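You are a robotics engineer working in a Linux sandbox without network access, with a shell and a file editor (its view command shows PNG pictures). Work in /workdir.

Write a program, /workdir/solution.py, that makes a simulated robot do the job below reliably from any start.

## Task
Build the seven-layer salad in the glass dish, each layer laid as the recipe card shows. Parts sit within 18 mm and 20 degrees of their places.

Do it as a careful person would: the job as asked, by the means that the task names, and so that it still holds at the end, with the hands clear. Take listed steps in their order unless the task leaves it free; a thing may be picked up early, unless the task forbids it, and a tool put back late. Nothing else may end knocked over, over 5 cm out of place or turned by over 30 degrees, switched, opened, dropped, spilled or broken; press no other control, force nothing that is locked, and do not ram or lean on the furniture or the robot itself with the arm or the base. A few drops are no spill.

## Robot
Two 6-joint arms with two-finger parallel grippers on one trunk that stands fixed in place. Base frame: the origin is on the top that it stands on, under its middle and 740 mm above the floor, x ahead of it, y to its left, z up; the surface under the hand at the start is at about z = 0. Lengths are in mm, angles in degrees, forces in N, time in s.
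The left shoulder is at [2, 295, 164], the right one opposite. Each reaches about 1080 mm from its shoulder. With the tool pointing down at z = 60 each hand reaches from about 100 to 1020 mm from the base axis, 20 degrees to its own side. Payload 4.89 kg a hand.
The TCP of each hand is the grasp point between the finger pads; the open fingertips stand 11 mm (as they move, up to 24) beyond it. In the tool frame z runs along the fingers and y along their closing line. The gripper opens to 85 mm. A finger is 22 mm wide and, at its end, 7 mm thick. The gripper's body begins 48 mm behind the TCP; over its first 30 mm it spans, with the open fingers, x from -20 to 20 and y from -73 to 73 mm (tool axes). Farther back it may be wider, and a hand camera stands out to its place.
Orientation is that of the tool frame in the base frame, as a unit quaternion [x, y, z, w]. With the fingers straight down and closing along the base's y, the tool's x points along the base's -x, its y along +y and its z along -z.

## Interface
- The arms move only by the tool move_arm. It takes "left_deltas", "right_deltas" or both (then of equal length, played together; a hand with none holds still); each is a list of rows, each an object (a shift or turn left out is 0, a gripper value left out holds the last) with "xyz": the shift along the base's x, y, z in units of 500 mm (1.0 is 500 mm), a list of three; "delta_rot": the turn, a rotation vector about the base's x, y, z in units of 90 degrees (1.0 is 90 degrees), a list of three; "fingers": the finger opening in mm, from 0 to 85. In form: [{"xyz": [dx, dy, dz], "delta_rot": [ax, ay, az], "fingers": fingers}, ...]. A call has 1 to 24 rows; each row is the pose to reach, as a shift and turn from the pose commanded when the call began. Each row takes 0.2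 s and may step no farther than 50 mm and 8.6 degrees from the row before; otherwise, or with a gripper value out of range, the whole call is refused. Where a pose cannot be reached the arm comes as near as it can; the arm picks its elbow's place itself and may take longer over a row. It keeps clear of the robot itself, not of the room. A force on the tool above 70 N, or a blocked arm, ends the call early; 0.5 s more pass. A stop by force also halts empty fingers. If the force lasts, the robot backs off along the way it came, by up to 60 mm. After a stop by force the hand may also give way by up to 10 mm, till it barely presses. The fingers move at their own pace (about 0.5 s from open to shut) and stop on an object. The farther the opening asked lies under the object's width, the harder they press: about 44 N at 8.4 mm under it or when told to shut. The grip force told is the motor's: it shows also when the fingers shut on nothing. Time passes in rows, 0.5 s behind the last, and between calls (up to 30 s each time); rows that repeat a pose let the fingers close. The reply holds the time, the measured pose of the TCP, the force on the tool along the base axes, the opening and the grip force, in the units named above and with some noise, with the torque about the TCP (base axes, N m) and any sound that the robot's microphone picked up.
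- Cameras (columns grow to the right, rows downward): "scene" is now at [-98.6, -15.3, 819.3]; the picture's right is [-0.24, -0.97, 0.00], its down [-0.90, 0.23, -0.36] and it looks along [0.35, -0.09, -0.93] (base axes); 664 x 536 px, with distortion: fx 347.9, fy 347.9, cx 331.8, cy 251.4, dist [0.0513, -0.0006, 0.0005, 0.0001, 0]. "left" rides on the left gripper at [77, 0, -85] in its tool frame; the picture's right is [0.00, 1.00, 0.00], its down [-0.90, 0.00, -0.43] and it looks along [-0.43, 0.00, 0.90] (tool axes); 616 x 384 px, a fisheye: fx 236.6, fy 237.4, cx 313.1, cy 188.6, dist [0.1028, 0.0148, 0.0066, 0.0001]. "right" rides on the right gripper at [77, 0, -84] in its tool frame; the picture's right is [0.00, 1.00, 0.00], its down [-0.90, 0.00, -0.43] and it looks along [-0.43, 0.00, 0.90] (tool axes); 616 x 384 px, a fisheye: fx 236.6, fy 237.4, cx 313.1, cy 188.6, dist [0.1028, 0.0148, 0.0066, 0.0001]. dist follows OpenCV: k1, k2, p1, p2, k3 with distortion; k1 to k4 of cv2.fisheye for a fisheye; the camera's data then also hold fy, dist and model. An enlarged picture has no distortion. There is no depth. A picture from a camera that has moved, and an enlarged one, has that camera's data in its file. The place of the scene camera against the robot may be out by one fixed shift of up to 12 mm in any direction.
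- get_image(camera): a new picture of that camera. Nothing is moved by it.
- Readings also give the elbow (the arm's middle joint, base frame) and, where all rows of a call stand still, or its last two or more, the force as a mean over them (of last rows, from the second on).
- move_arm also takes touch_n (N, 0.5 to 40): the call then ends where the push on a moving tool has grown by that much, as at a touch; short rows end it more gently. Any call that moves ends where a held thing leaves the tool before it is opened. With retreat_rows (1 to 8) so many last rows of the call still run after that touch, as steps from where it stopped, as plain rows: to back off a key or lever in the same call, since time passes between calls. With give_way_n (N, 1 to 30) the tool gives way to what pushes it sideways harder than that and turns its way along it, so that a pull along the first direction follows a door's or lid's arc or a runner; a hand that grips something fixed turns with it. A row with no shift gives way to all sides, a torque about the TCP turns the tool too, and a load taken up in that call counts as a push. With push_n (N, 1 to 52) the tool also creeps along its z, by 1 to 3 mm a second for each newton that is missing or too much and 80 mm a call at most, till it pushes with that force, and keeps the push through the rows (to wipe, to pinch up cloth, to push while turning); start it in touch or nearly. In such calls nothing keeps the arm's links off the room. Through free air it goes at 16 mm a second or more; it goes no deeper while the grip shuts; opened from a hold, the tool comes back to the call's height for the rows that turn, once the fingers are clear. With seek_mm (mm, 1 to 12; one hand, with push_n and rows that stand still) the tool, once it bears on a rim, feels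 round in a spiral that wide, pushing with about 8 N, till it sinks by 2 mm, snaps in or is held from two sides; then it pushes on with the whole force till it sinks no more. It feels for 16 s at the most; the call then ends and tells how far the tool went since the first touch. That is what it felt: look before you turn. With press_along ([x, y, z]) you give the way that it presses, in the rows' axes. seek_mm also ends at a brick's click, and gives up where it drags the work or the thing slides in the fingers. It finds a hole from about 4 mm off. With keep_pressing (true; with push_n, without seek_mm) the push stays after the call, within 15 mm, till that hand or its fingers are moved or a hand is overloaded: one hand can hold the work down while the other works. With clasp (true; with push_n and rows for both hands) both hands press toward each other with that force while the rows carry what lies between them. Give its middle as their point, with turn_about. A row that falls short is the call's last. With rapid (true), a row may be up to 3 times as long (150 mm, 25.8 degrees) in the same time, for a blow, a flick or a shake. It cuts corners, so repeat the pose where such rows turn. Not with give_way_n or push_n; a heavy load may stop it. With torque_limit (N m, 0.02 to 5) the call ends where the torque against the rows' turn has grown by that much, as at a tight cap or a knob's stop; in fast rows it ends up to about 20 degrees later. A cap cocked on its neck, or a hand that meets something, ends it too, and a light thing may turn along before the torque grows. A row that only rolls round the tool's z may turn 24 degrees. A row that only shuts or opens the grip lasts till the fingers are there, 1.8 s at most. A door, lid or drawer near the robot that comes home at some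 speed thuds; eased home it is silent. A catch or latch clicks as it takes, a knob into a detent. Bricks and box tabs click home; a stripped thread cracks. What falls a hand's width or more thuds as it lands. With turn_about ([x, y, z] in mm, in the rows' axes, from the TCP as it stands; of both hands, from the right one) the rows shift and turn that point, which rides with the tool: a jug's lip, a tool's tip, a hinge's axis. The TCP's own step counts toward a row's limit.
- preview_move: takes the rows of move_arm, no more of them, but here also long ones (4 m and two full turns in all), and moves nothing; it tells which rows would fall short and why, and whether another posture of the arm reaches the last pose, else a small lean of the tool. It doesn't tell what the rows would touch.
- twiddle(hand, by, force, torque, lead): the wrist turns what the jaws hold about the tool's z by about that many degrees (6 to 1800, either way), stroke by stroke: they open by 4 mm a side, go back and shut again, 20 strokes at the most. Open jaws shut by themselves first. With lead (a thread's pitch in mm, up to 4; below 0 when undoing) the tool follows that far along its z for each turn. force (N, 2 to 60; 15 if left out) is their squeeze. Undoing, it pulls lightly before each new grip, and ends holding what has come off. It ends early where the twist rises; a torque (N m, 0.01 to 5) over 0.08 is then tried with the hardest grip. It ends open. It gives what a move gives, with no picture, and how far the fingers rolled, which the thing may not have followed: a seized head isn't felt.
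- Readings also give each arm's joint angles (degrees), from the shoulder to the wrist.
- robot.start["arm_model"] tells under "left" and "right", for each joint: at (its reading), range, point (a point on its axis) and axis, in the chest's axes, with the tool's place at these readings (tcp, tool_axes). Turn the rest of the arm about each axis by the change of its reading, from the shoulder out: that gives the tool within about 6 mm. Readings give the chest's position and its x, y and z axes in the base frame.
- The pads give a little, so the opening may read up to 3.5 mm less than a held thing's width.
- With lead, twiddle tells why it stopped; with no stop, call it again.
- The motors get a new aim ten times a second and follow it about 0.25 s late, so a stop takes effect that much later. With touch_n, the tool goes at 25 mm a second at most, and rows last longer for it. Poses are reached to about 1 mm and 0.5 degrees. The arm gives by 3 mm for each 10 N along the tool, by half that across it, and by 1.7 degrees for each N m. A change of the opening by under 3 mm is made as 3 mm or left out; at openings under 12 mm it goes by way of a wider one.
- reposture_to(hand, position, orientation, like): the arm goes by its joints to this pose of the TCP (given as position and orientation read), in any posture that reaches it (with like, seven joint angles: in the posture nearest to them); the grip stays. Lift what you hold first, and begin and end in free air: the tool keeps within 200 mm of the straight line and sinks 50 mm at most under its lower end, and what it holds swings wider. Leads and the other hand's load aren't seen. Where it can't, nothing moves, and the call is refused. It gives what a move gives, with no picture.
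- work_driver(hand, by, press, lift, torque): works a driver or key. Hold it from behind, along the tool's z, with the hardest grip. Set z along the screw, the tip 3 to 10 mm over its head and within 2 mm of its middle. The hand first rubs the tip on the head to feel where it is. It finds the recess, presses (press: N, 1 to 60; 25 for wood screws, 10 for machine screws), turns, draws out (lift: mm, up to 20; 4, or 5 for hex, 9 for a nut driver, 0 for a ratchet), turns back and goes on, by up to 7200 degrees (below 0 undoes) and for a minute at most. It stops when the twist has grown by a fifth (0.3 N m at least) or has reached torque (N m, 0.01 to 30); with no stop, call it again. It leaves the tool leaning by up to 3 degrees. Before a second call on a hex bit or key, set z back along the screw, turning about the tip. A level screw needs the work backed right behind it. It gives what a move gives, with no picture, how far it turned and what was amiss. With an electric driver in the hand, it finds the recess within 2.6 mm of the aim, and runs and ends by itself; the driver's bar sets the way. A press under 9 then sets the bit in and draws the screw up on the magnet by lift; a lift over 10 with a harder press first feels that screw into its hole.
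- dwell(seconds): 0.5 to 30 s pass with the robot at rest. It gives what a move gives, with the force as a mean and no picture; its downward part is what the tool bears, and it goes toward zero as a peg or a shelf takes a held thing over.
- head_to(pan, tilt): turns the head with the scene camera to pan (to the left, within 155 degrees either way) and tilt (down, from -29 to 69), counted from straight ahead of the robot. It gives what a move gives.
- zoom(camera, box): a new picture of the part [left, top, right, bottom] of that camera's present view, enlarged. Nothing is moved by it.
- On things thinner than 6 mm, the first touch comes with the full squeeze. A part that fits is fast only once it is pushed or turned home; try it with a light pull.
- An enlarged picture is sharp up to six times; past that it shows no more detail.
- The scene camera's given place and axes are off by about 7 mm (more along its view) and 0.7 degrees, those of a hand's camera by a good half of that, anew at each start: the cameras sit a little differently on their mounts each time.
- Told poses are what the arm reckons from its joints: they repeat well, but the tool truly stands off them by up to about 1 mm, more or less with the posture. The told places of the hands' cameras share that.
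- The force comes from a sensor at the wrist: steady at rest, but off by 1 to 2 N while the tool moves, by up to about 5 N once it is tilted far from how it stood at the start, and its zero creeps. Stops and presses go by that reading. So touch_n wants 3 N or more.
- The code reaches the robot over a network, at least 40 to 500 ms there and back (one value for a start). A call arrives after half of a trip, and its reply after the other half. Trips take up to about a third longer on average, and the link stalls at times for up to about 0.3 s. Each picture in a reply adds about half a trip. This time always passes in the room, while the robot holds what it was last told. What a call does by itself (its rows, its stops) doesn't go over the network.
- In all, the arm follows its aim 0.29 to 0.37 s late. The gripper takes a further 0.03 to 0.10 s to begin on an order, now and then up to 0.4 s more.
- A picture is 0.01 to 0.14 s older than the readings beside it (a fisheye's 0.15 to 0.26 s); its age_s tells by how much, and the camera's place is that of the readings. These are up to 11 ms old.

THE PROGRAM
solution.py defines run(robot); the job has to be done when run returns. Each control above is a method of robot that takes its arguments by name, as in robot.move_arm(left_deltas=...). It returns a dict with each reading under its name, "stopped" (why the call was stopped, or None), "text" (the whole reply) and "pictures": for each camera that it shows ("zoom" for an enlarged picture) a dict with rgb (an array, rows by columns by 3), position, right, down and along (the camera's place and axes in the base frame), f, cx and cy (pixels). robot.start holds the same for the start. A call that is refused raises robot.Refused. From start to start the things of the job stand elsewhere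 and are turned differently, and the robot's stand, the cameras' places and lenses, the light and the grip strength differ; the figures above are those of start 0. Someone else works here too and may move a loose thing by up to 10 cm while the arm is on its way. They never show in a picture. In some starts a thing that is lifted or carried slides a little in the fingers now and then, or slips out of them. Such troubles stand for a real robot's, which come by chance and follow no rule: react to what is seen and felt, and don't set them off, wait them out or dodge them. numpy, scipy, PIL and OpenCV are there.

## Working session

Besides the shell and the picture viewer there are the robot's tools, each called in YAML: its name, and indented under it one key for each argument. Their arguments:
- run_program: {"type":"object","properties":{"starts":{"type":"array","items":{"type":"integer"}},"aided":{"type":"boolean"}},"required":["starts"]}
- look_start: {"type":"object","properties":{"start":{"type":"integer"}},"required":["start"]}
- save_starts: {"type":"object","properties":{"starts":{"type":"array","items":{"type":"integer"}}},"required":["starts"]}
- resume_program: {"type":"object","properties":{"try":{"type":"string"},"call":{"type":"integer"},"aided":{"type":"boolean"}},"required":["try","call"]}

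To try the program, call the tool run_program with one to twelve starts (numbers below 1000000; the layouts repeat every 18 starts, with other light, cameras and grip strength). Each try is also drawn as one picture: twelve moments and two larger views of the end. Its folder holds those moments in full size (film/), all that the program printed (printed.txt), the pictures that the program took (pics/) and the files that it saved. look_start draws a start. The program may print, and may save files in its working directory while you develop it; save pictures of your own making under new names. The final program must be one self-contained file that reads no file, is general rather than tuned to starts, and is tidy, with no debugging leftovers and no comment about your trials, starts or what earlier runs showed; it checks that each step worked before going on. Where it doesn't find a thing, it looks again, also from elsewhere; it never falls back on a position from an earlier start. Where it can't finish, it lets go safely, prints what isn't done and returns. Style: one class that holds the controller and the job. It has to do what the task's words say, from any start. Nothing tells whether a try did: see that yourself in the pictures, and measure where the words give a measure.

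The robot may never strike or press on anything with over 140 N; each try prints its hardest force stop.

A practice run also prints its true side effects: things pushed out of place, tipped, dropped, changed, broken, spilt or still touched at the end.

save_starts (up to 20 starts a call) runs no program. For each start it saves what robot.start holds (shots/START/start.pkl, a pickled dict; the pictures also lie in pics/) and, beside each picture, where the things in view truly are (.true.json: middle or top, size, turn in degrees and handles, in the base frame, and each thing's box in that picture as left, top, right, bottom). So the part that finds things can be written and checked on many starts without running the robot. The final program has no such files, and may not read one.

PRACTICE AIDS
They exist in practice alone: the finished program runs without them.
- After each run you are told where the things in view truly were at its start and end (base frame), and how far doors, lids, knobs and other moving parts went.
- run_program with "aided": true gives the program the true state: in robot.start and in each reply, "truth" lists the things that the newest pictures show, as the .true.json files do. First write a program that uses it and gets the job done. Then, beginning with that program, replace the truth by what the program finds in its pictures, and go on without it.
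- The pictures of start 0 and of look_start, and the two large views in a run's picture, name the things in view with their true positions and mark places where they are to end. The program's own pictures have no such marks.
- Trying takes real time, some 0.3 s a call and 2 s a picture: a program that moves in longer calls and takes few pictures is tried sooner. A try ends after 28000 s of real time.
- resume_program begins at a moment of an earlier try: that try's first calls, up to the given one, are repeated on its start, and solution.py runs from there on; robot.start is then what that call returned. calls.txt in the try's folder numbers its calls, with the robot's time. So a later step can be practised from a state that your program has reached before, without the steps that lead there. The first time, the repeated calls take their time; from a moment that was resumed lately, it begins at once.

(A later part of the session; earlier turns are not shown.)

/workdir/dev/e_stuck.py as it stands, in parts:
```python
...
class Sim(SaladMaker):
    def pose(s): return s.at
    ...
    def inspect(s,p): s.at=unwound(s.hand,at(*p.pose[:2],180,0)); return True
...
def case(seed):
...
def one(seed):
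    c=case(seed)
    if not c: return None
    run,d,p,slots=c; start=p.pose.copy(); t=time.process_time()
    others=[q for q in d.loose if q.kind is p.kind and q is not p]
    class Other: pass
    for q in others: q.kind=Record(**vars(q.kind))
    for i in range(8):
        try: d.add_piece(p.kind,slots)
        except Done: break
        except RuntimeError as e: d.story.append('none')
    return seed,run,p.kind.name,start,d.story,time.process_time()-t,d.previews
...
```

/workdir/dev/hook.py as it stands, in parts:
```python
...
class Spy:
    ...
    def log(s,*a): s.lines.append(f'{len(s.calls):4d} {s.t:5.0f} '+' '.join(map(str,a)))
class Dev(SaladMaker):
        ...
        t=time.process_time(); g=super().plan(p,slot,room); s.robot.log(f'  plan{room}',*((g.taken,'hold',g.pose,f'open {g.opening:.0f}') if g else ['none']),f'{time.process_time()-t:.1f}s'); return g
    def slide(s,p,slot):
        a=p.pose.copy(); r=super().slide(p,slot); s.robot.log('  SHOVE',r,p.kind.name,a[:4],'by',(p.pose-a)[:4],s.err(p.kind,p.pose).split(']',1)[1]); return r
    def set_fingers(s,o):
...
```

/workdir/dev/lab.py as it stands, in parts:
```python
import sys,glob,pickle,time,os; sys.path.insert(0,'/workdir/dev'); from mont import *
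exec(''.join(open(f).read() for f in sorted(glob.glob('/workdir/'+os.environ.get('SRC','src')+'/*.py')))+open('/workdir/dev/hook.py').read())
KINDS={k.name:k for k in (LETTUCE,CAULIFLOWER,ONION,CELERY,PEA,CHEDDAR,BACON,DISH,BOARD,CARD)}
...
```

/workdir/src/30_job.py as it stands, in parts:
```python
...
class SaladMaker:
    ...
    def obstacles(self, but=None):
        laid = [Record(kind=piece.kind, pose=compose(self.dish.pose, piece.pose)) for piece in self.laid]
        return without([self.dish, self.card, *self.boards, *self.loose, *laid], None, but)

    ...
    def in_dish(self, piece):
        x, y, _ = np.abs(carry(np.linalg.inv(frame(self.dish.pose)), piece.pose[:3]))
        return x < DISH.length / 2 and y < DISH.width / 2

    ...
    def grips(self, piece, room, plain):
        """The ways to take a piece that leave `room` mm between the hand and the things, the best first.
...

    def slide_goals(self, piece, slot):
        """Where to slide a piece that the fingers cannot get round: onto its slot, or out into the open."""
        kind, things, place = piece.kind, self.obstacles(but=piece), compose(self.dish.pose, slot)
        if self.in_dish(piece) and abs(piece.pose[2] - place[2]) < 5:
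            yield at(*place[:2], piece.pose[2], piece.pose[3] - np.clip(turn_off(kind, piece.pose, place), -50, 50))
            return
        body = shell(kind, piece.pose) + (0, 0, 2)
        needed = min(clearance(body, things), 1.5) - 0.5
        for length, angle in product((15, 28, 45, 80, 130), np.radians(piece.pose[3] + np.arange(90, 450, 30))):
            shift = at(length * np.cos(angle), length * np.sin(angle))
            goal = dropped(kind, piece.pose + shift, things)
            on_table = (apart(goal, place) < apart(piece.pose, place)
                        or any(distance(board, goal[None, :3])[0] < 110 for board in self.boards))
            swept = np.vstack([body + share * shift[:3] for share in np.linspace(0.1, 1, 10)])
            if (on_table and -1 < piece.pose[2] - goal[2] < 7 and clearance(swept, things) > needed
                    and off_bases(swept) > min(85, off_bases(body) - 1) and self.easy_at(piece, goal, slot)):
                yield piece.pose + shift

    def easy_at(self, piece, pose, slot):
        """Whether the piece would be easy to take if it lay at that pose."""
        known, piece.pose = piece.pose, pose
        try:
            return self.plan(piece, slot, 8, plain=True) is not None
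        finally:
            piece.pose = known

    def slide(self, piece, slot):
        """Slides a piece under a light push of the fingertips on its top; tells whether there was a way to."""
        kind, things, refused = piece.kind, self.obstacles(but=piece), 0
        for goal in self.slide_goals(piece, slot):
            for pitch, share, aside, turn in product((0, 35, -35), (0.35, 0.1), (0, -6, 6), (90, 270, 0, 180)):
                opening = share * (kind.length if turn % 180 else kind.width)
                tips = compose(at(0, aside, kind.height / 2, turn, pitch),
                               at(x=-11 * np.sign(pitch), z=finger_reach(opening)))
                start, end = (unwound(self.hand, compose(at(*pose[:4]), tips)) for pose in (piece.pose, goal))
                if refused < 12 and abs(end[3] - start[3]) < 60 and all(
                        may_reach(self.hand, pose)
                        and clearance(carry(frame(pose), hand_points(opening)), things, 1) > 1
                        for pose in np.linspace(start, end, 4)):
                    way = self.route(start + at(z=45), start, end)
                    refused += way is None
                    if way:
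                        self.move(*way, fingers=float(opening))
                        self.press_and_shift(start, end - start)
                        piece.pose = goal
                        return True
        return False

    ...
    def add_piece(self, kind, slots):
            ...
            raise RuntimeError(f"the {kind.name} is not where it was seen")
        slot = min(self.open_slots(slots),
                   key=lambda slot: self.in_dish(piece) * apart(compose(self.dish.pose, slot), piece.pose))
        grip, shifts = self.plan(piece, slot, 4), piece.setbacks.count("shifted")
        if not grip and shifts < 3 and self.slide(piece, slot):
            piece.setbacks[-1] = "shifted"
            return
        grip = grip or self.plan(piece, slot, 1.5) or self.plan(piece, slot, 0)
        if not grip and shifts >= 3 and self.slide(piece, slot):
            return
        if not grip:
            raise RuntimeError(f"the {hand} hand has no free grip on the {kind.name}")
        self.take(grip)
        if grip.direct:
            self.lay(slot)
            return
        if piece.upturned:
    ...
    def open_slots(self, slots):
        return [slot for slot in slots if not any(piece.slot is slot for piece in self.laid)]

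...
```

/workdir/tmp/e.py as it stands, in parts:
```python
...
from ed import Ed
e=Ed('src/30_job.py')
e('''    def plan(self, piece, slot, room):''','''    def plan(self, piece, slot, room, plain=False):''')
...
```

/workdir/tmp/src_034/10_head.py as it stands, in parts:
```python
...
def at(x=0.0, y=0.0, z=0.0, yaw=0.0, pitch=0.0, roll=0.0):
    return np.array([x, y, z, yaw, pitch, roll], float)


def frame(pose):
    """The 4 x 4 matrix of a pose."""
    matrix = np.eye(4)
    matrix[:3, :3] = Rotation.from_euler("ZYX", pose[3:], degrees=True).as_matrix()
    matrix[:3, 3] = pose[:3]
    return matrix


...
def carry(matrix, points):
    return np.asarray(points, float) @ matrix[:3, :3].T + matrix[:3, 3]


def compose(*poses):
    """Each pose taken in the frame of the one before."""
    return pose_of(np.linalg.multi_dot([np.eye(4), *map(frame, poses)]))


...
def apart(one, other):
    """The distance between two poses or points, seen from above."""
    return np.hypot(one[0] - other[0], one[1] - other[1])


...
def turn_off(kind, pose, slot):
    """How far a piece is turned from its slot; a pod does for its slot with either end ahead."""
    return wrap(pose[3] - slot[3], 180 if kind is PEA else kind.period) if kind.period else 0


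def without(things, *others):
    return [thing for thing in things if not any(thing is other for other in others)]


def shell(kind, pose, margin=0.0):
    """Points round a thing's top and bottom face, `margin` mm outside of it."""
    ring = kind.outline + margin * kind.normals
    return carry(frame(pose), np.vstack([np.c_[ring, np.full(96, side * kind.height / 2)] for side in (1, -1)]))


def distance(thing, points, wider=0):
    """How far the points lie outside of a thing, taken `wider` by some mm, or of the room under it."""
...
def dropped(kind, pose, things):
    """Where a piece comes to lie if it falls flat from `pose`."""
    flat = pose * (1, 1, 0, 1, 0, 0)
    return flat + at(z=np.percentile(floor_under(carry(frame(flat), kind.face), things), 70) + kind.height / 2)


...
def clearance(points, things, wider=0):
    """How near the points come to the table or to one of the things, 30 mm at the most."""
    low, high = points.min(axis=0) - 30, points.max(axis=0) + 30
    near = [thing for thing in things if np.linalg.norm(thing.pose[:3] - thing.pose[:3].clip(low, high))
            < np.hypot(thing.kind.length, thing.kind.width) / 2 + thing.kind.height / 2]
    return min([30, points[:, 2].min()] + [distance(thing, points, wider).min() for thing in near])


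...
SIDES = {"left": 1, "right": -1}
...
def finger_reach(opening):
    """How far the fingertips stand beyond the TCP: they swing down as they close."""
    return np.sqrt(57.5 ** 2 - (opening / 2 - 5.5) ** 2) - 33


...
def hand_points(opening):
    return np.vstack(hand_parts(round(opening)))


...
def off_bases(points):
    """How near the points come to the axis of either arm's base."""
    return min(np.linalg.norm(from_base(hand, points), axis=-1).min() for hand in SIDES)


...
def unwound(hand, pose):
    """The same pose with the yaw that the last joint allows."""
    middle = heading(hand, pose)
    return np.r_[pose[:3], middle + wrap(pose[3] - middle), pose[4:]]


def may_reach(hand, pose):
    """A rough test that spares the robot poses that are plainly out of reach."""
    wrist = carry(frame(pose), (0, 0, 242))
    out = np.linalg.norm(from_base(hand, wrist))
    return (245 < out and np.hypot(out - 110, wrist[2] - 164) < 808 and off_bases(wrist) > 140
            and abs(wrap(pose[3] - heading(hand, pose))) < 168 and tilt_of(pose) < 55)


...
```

View /workdir/tmp/a.png

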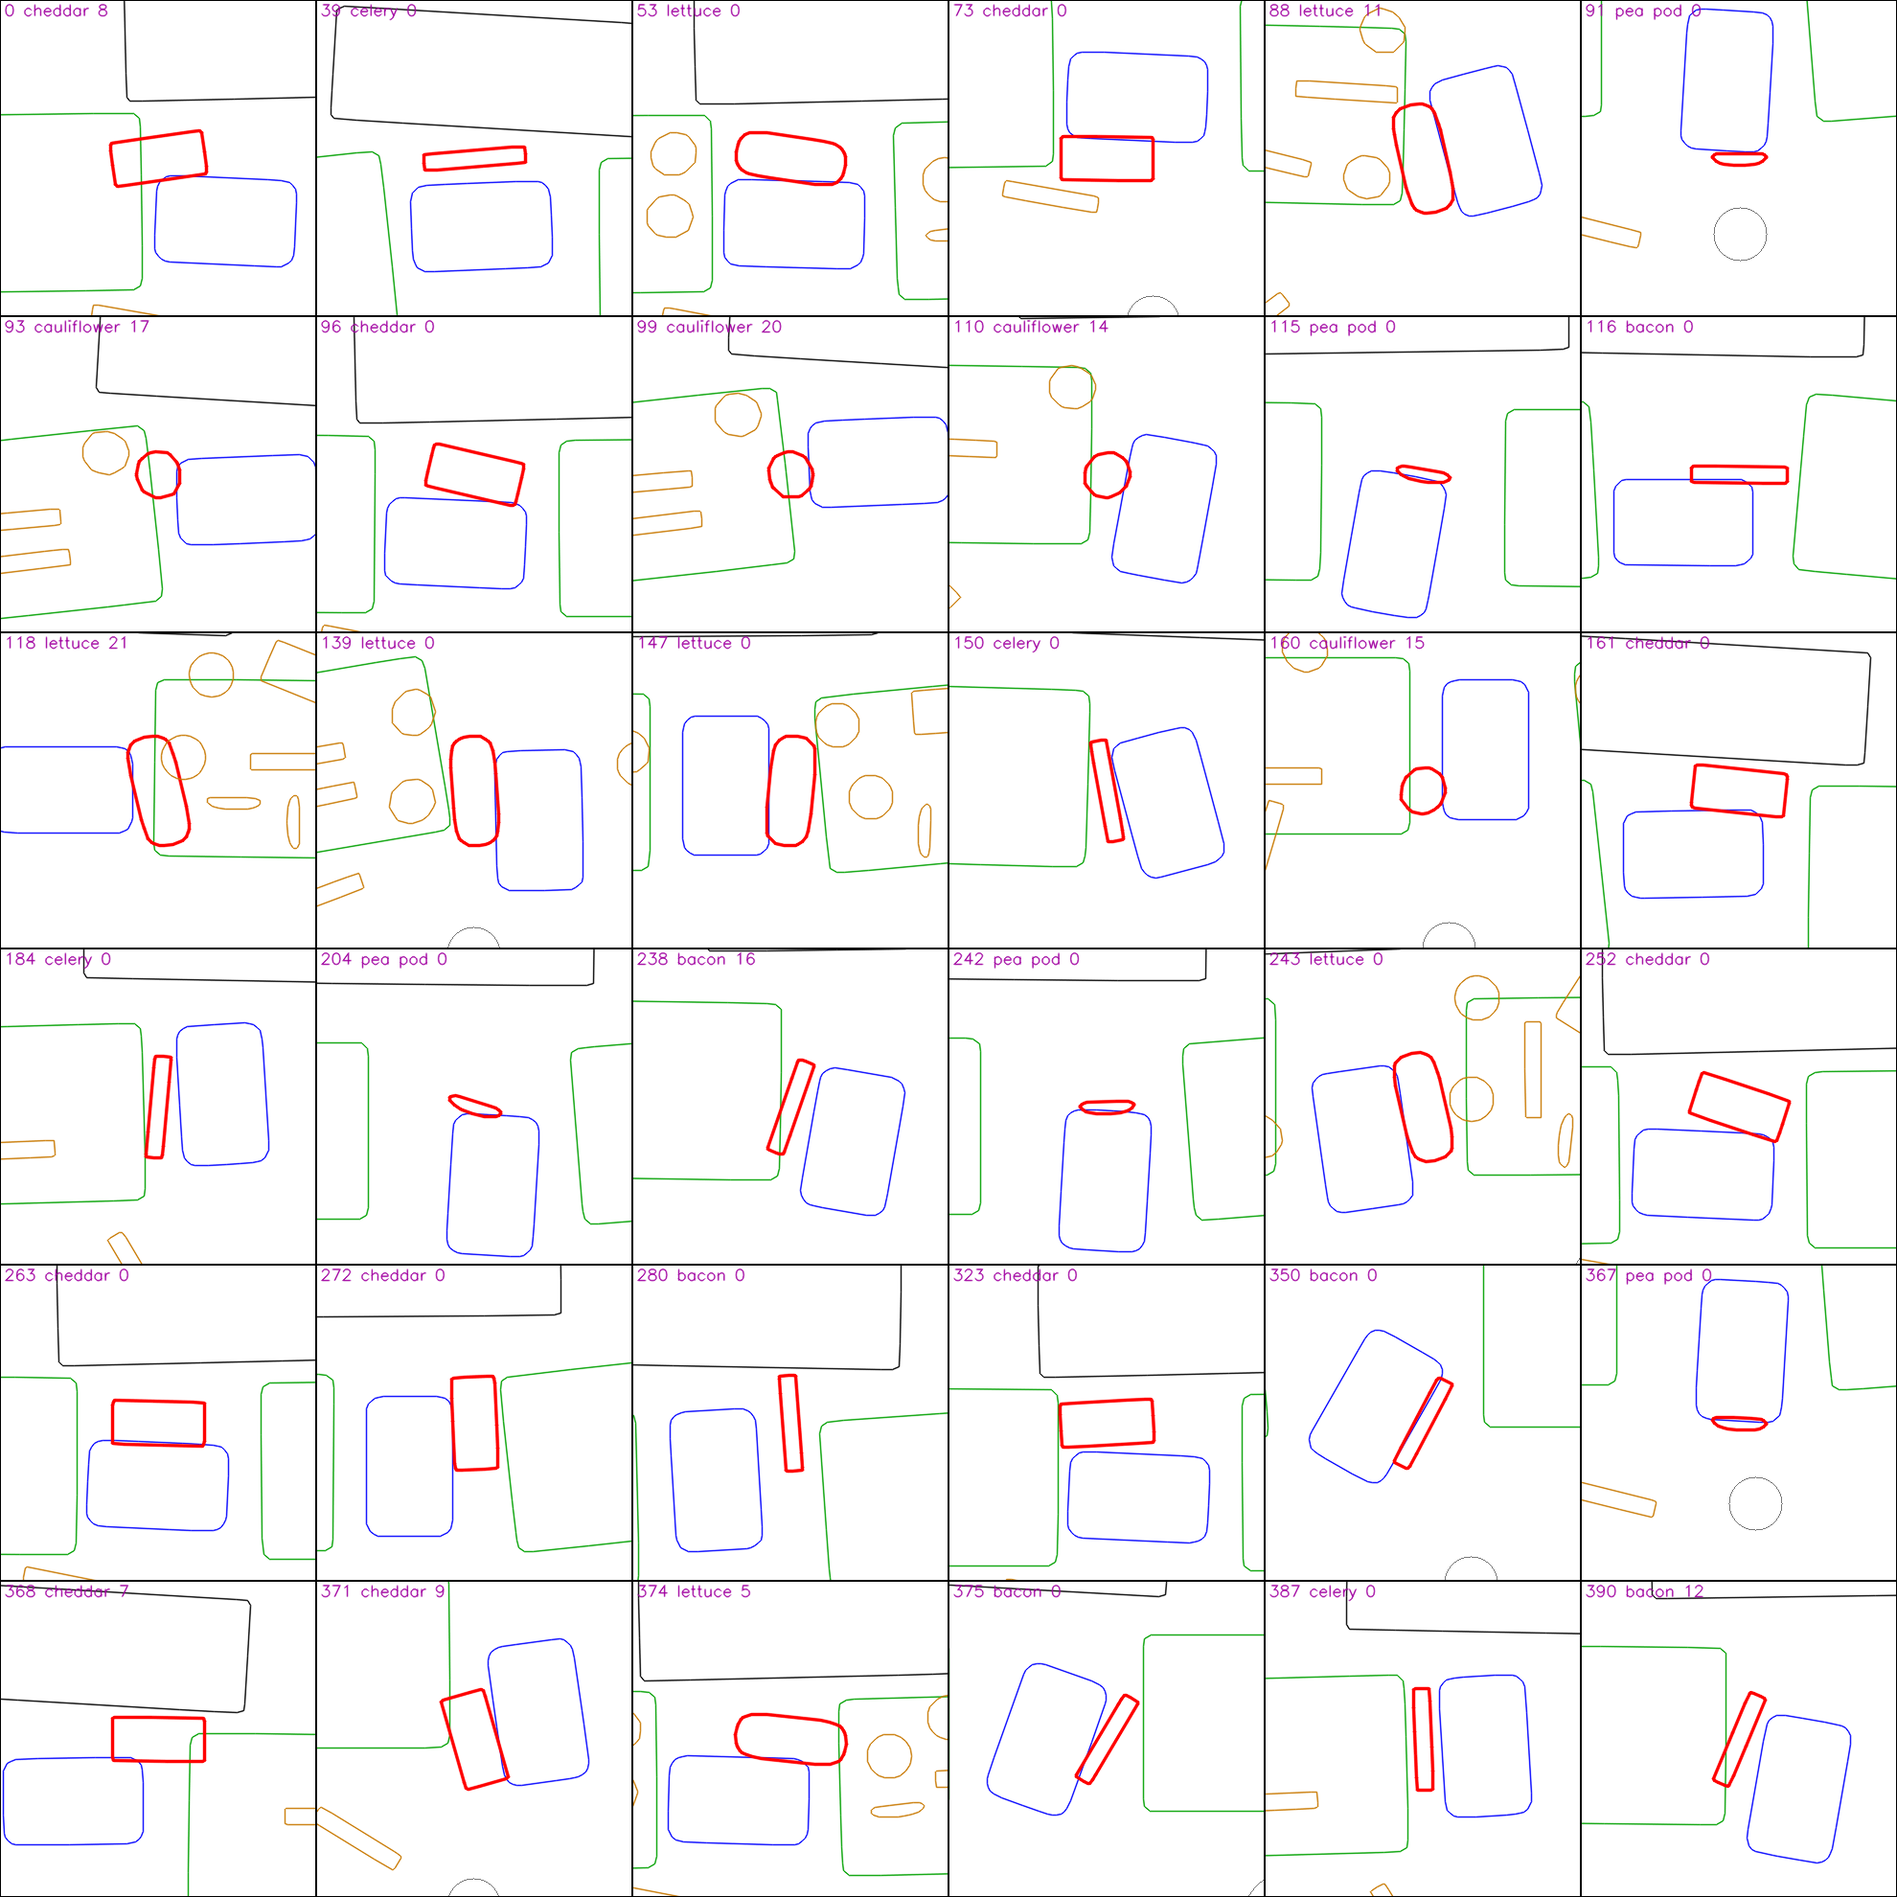

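```bash
cd /workdir/dev && cat > /tmp/q.py <<'E'
import sys; sys.path.insert(0,'/workdir/dev')
from e_stuck import *
def diag(seed):
    run,d,p,slots=case(seed); slot=d.open_slots(slots)[0]; out=f'{seed} {p.kind.name} '
    for h in SIDES:
        d.hand=h; d.inspect(p); kind=p.kind; things=d.obstacles(but=p)
        ng=sum(1 for _ in d.grips(p,0,False))
        easy=list(d.slide_goals(p,slot)); e=d.easy_at; d.easy_at=lambda *a:True; free=list(d.slide_goals(p,slot)); del d.easy_at
        n=0; ok=0
        for pitch, share, aside, turn in product((0, 35, -35), (0.35, 0.1), (0, -6, 6), (90, 270, 0, 180)):
            opening = share * (kind.length if turn % 180 else kind.width)
            tips = compose(at(0, aside, kind.height / 2, turn, pitch), at(x=-11 * np.sign(pitch), z=finger_reach(opening)))
            start=unwound(h,compose(at(*p.pose[:4]),tips))
            if clearance(carry(frame(start), hand_points(opening)), things, 1) > 1:
                n+=1; ok+=may_reach(h,start)
        out+=f'| {h[0]} grips {ng} free {len(free)} (max {max([0]+[apart(f,p.pose) for f in free]):.0f}) easy {len(easy)} tips {n}/{ok} '
    return out
if __name__=='__main__': print('\n'.join(Pool(2).map(diag,list(map(int,open('/workdir/tmp/stuck.txt').read().split())))))
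E
python3 /tmp/q.py
```

```text
0 cheddar | l grips 0 free 0 (max 0) easy 0 tips 8/8 | r grips 0 free 0 (max 0) easy 0 tips 8/8 
39 celery | l grips 0 free 14 (max 45) easy 0 tips 6/6 | r grips 0 free 14 (max 45) easy 0 tips 6/6 
53 lettuce | l grips 0 free 8 (max 45) easy 0 tips 6/6 | r grips 0 free 8 (max 45) easy 0 tips 6/6 
73 cheddar | l grips 0 free 3 (max 28) easy 0 tips 20/20 | r grips 0 free 3 (max 28) easy 0 tips 20/20 
88 lettuce | l grips 0 free 0 (max 0) easy 0 tips 20/20 | r grips 0 free 0 (max 0) easy 0 tips 20/20 
91 pea pod | l grips 0 free 12 (max 130) easy 5 tips 0/0 | r grips 0 free 12 (max 130) easy 4 tips 0/0 
93 cauliflower | l grips 0 free 0 (max 0) easy 0 tips 11/11 | r grips 0 free 0 (max 0) easy 0 tips 11/11 
96 cheddar | l grips 0 free 9 (max 45) easy 0 tips 4/4 | r grips 0 free 9 (max 45) easy 0 tips 4/4 
99 cauliflower | l grips 0 free 0 (max 0) easy 0 tips 8/8 | r grips 0 free 0 (max 0) easy 0 tips 8/8 
110 cauliflower | l grips 0 free 0 (max 0) easy 0 tips 16/13 | r grips 0 free 0 (max 0) easy 0 tips 16/11 
115 pea pod | l grips 0 free 25 (max 130) easy 5 tips 0/0 | r grips 0 free 25 (max 130) easy 5 tips 0/0 
116 bacon | l grips 0 free 20 (max 130) easy 2 tips 0/0 | r grips 0 free 20 (max 130) easy 2 tips 0/0 
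118 lettuce | l grips 0 free 6 (max 45) easy 0 tips 38/38 | r grips 0 free 6 (max 45) easy 0 tips 38/38 
139 lettuce | l grips 0 free 6 (max 130) easy 0 tips 20/20 | r grips 0 free 6 (max 130) easy 0 tips 20/20 
147 lettuce | l grips 0 free 1 (max 15) easy 0 tips 20/20 | r grips 0 free 1 (max 15) easy 0 tips 20/8 
150 celery | l grips 0 free 7 (max 130) easy 0 tips 6/6 | r grips 0 free 7 (max 130) easy 0 tips 6/6 
160 cauliflower | l grips 0 free 0 (max 0) easy 0 tips 12/12 | r grips 0 free 0 (max 0) easy 0 tips 12/7 
161 cheddar | l grips 0 free 2 (max 28) easy 0 tips 4/4 | r grips 0 free 2 (max 28) easy 0 tips 4/4 
184 celery | l grips 0 free 8 (max 80) easy 0 tips 12/12 | r grips 0 free 8 (max 80) easy 0 tips 12/12 
204 pea pod | l grips 0 free 14 (max 130) easy 8 tips 0/0 | r grips 0 free 14 (max 130) easy 8 tips 0/0 
238 bacon | l grips 0 free 0 (max 0) easy 0 tips 20/20 | r grips 0 free 0 (max 0) easy 0 tips 20/20 
242 pea pod | l grips 0 free 18 (max 130) easy 6 tips 0/0 | r grips 0 free 18 (max 130) easy 6 tips 0/0 
243 lettuce | l grips 0 free 5 (max 130) easy 0 tips 20/20 | r grips 0 free 5 (max 130) easy 0 tips 20/20 
252 cheddar | l grips 0 free 5 (max 28) easy 0 tips 4/4 | r grips 0 free 5 (max 28) easy 0 tips 4/4 
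263 cheddar | l grips 0 free 13 (max 45) easy 0 tips 6/6 | r grips 0 free 13 (max 45) easy 0 tips 6/6 
272 cheddar | l grips 0 free 8 (max 130) easy 0 tips 24/24 | r grips 0 free 8 (max 130) easy 0 tips 24/24 
280 bacon | l grips 0 free 20 (max 130) easy 0 tips 26/26 | r grips 0 free 20 (max 130) easy 0 tips 26/26 
323 cheddar | l grips 0 free 9 (max 80) easy 0 tips 6/6 | r grips 0 free 9 (max 80) easy 0 tips 6/6 
350 bacon | l grips 0 free 23 (max 130) easy 2 tips 0/0 | r grips 0 free 23 (max 130) easy 2 tips 0/0 
367 pea pod | l grips 0 free 7 (max 130) easy 4 tips 0/0 | r grips 0 free 7 (max 130) easy 4 tips 0/0 
368 cheddar | l grips 0 free 5 (max 130) easy 0 tips 14/14 | r grips 0 free 5 (max 130) easy 0 tips 14/14 
371 cheddar | l grips 0 free 7 (max 80) easy 0 tips 20/20 | r grips 0 free 7 (max 80) easy 0 tips 20/20 
374 lettuce | l grips 0 free 13 (max 80) easy 0 tips 8/8 | r grips 0 free 13 (max 80) easy 0 tips 8/8 
375 bacon | l grips 0 free 5 (max 130) easy 1 tips 6/6 | r grips 0 free 5 (max 130) easy 1 tips 6/0 
387 celery | l grips 0 free 17 (max 130) easy 0 tips 20/20 | r grips 0 free 17 (max 130) easy 0 tips 20/20 
390 bacon | l grips 0 free 0 (max 0) easy 0 tips 20/20 | r grips 0 free 0 (max 0) easy 0 tips 20/20 
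```

```bash
cd /workdir && cp -r src tmp/src_043 && python3 - <<'E'
p='src/30_job.py'; s=open(p).read()
a=s.index('    def slide_goals('); b=s.index('    def easy_at(')
s=s[:a]+'''    def slides(self, piece):
        """The poses that a piece can be slid to in a straight line, the nearest first."""
        kind, things = piece.kind, self.obstacles(but=piece)
        body, sole = shell(kind, piece.pose + at(z=2)), shell(kind, piece.pose - at(z=2), -2)
        walls = without(things, *(board for board in self.boards if distance(board, sole).min() < 0))
        needed = min(clearance(body, walls), 0) - 1
        for length, angle in product((15, 28, 45, 80, 130, 180), np.radians(piece.pose[3] + np.arange(90, 450, 15))):
            shift = at(length * np.cos(angle), length * np.sin(angle))
            goal = dropped(kind, piece.pose + shift, things)
            on_table = (apart(goal, self.dish.pose) < apart(piece.pose, self.dish.pose)
                        or any(distance(board, goal[None, :3])[0] < 130 for board in self.boards))
            swept = np.vstack([body + share * shift[:3] for share in np.linspace(0.1, 1, 10)])
            if (on_table and abs(piece.pose[2] - goal[2]) < 7 and clearance(swept, walls) > needed
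                    and off_bases(swept) > min(85, off_bases(body) - 1)):
                yield goal

    def slide_goals(self, piece, slot, stuck):
        """Where to slide a piece that the fingers cannot get round: onto its slot, or out into the open.

        If it is stuck otherwise, any way will do that leads off from the dish.
        """
        kind, place = piece.kind, compose(self.dish.pose, slot)
        if self.in_dish(piece) and abs(piece.pose[2] - place[2]) < 5:
            yield at(*place[:2], piece.pose[2], piece.pose[3] - np.clip(turn_off(kind, piece.pose, place), -50, 50))
            return

        def room(pose):
            return distance(self.dish, shell(kind, pose)).clip(max=70).mean()

        yield from (goal for goal in self.slides(piece) if self.easy_at(piece, goal, slot))
        if stuck:
            goals = sorted(self.slides(piece), key=room, reverse=True)
            yield from (goal for goal in goals if room(goal) > room(piece.pose) + 2)

'''+s[b:]
s=s.replace("def slide(self, piece, slot):","def slide(self, piece, slot, stuck=False):")
s=s.replace("for goal in self.slide_goals(piece, slot):","for goal in self.slide_goals(piece, slot, stuck):")
s=s.replace("if not grip and shifts >= 3 and self.slide(piece, slot):","if not grip and self.slide(piece, slot, stuck=True):")
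s=s.replace("product((0, 35, -35), (0.35, 0.1), (0, -6, 6), (90, 270, 0, 180))","product((0, 35, -35, 15, -15), (0.35, 0.1), (0, -6, 6, -13, 13), (90, 270, 0, 180))")
open(p,'w').write(s)
p='dev/hook.py'; s=open(p).read()
s=s.replace("def slide(s,p,slot):","def slide(s,p,slot,stuck=False):").replace("r=super().slide(p,slot); s.robot.log('  SHOVE',r,","r=super().slide(p,slot,stuck); s.robot.log('  SHOVE',r,'stuck'*stuck,")
open(p,'w').write(s)
E
cd dev; sed -i 's/for i in range(8):/for i in range(8):\n        if d.story[-3:]==["none"]*3: break/' e_stuck.py; time python3 e_stuck.py x x $(cat ../tmp/stuck.txt)
```

```text
36 [('slide take', 22), ('slide steep', 5), ('slide none none none', 3), ('slide slide take', 2), ('slide slide slide none none none', 2), ('none none none', 1), ('slide slide none none none', 1)]
0 start1144 cheddar [375.  108.6  12.7 -81.8   7.9   1.1] slide28 take 1s 3
39 start1147 celery [434.  -57.7   6.  -85.2   0.   -0. ] slide45 steep 9s 2
53 start1144 lettuce [379.2  26.3  10.  -98.4   0.   -0. ] slide28 none none none 15s 1
73 start1144 cheddar [213.2  60.5   4.  -90.6   0.   -0. ] slide80 slide45 take 6s 4
88 start1139 lettuce [268.5  20.7  17.2  12.7  -2.4  10.5] none none none 14s 0
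91 start1143 pea pod [98.9  1.3  5.5 90.2  0.  -0. ] slide45 steep 1s 3
93 start1147 cauliflower [378.6  48.8  14.8  20.4  -4.6  16.7] slide15 take 1s 3
96 start1144 cheddar [ 382.8   -4.1    4.  -103.3    0.    -0. ] slide45 none none none 16s 1
99 start1147 cauliflower [329.   48.2  16.1 204.6   6.5 -18.9] slide15 take 1s 3
110 start1141 cauliflower [303.   48.7  13.1 315.5   9.2  10. ] slide28 take 1s 3
115 start1141 pea pod [349.3 -63.7   5.5  80.2   0.   -0. ] slide45 steep 2s 3
116 start1133 bacon [343.3  41.1   4.  -90.7   0.   -0. ] slide45 steep 3s 3
118 start1137 lettuce [ 287.4 -120.4   25.5   13.2    4.4  -20.4] slide80 take 2s 3
139 start1138 lettuce [212.3  -0.7  10.    4.    0.   -0. ] slide130 take 3s 2
147 start1131 lettuce [ 253.4 -132.7   10.    -5.6    0.    -0. ] slide80 take 3s 2
150 start1139 celery [306.8  19.    6.   10.3   0.   -0. ] slide180 take 2s 3
160 start1131 cauliflower [206.5  33.5  13.6 153.5  -7.1 -12.8] slide15 take 1s 3
161 start1147 cheddar [ 428.8 -126.8    4.   -96.1    0.    -0. ] slide28 none none none 14s 1
184 start1136 celery [325.7 106.    6.   -5.    0.   -0. ] slide130 take 2s 3
204 start1143 pea pod [300.8  41.6   5.5  72.6   0.   -0. ] slide28 steep 1s 3
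238 start1141 bacon [304.   55.1  12.2 -19.5   5.4  14.7] slide45 take 3s 3
242 start1143 pea pod [294.8  15.2   5.5  91.6   0.   -0. ] slide80 take 4s 9
243 start1146 lettuce [ 293.4 -162.8   10.    13.1    0.    -0. ] slide180 take 1s 3
252 start1144 cheddar [381.4 -26.2   4.   71.5   0.   -0. ] slide15 slide15 none none none 19s 2
263 start1144 cheddar [374.8  20.1   4.  -91.4   0.   -0. ] slide45 slide15 slide28 none none none 26s 3
272 start1131 cheddar [ 316.  -133.9    4.     2.5    0.    -0. ] slide180 take 2s 3
280 start1136 bacon [417.2 -74.9   4.    4.3   0.   -0. ] slide28 take 7s 2
323 start1144 cheddar [390.   62.4   4.  -86.8   0.   -0. ] slide15 slide80 slide28 none none none 25s 3
350 start1135 bacon [208.7  62.8   4.  -27.6   0.   -0. ] slide80 take 3s 3
367 start1143 pea pod [104.5  20.9   5.5  86.4   0.   -0. ] slide80 take 1s 3
368 start1147 cheddar [ 427.2 -177.9   11.   -91.1   -6.8    0.1] slide28 slide28 take 5s 4
371 start1146 cheddar [215.7  -1.3  10.8  16.   -2.5   8.7] slide45 take 2s 3
374 start1144 lettuce [373.2 -46.1  16.3 -96.2  -5.1   0.6] slide45 take 4s 2
375 start1134 bacon [ 296.4 -178.5    4.   329.2    0.    -0. ] slide130 take 2s 3
387 start1136 celery [351.  103.6   6.    2.3   0.   -0. ] slide180 take 2s 3
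390 start1141 bacon [323.1  52.1  11.7 337.3   5.7  10.5] slide28 take 3s 3
real	1m56.276s
user	3m28.341s
sys	0m0.125s
```

```bash
cd /workdir; ls; wc -l src/*.py dev/hook.py; cat dev/mk.sh; awk 'length>120 {print FILENAME": "FNR": "length}' src/*.py
```

```text
dev
pics
runs
shots
solution.py
src
start0
tmp
  330 src/10_head.py
  234 src/20_vision.py
  826 src/30_job.py
   93 dev/hook.py
 1483 total
#!/bin/bash
cd /workdir; cat src/*.py > solution.py; [ "$1" = final ] || cat dev/hook.py >> solution.py; python3 -c "import ast;ast.parse(open('solution.py').read())" && wc -l solution.py
src/30_job.py: 538: 129
```

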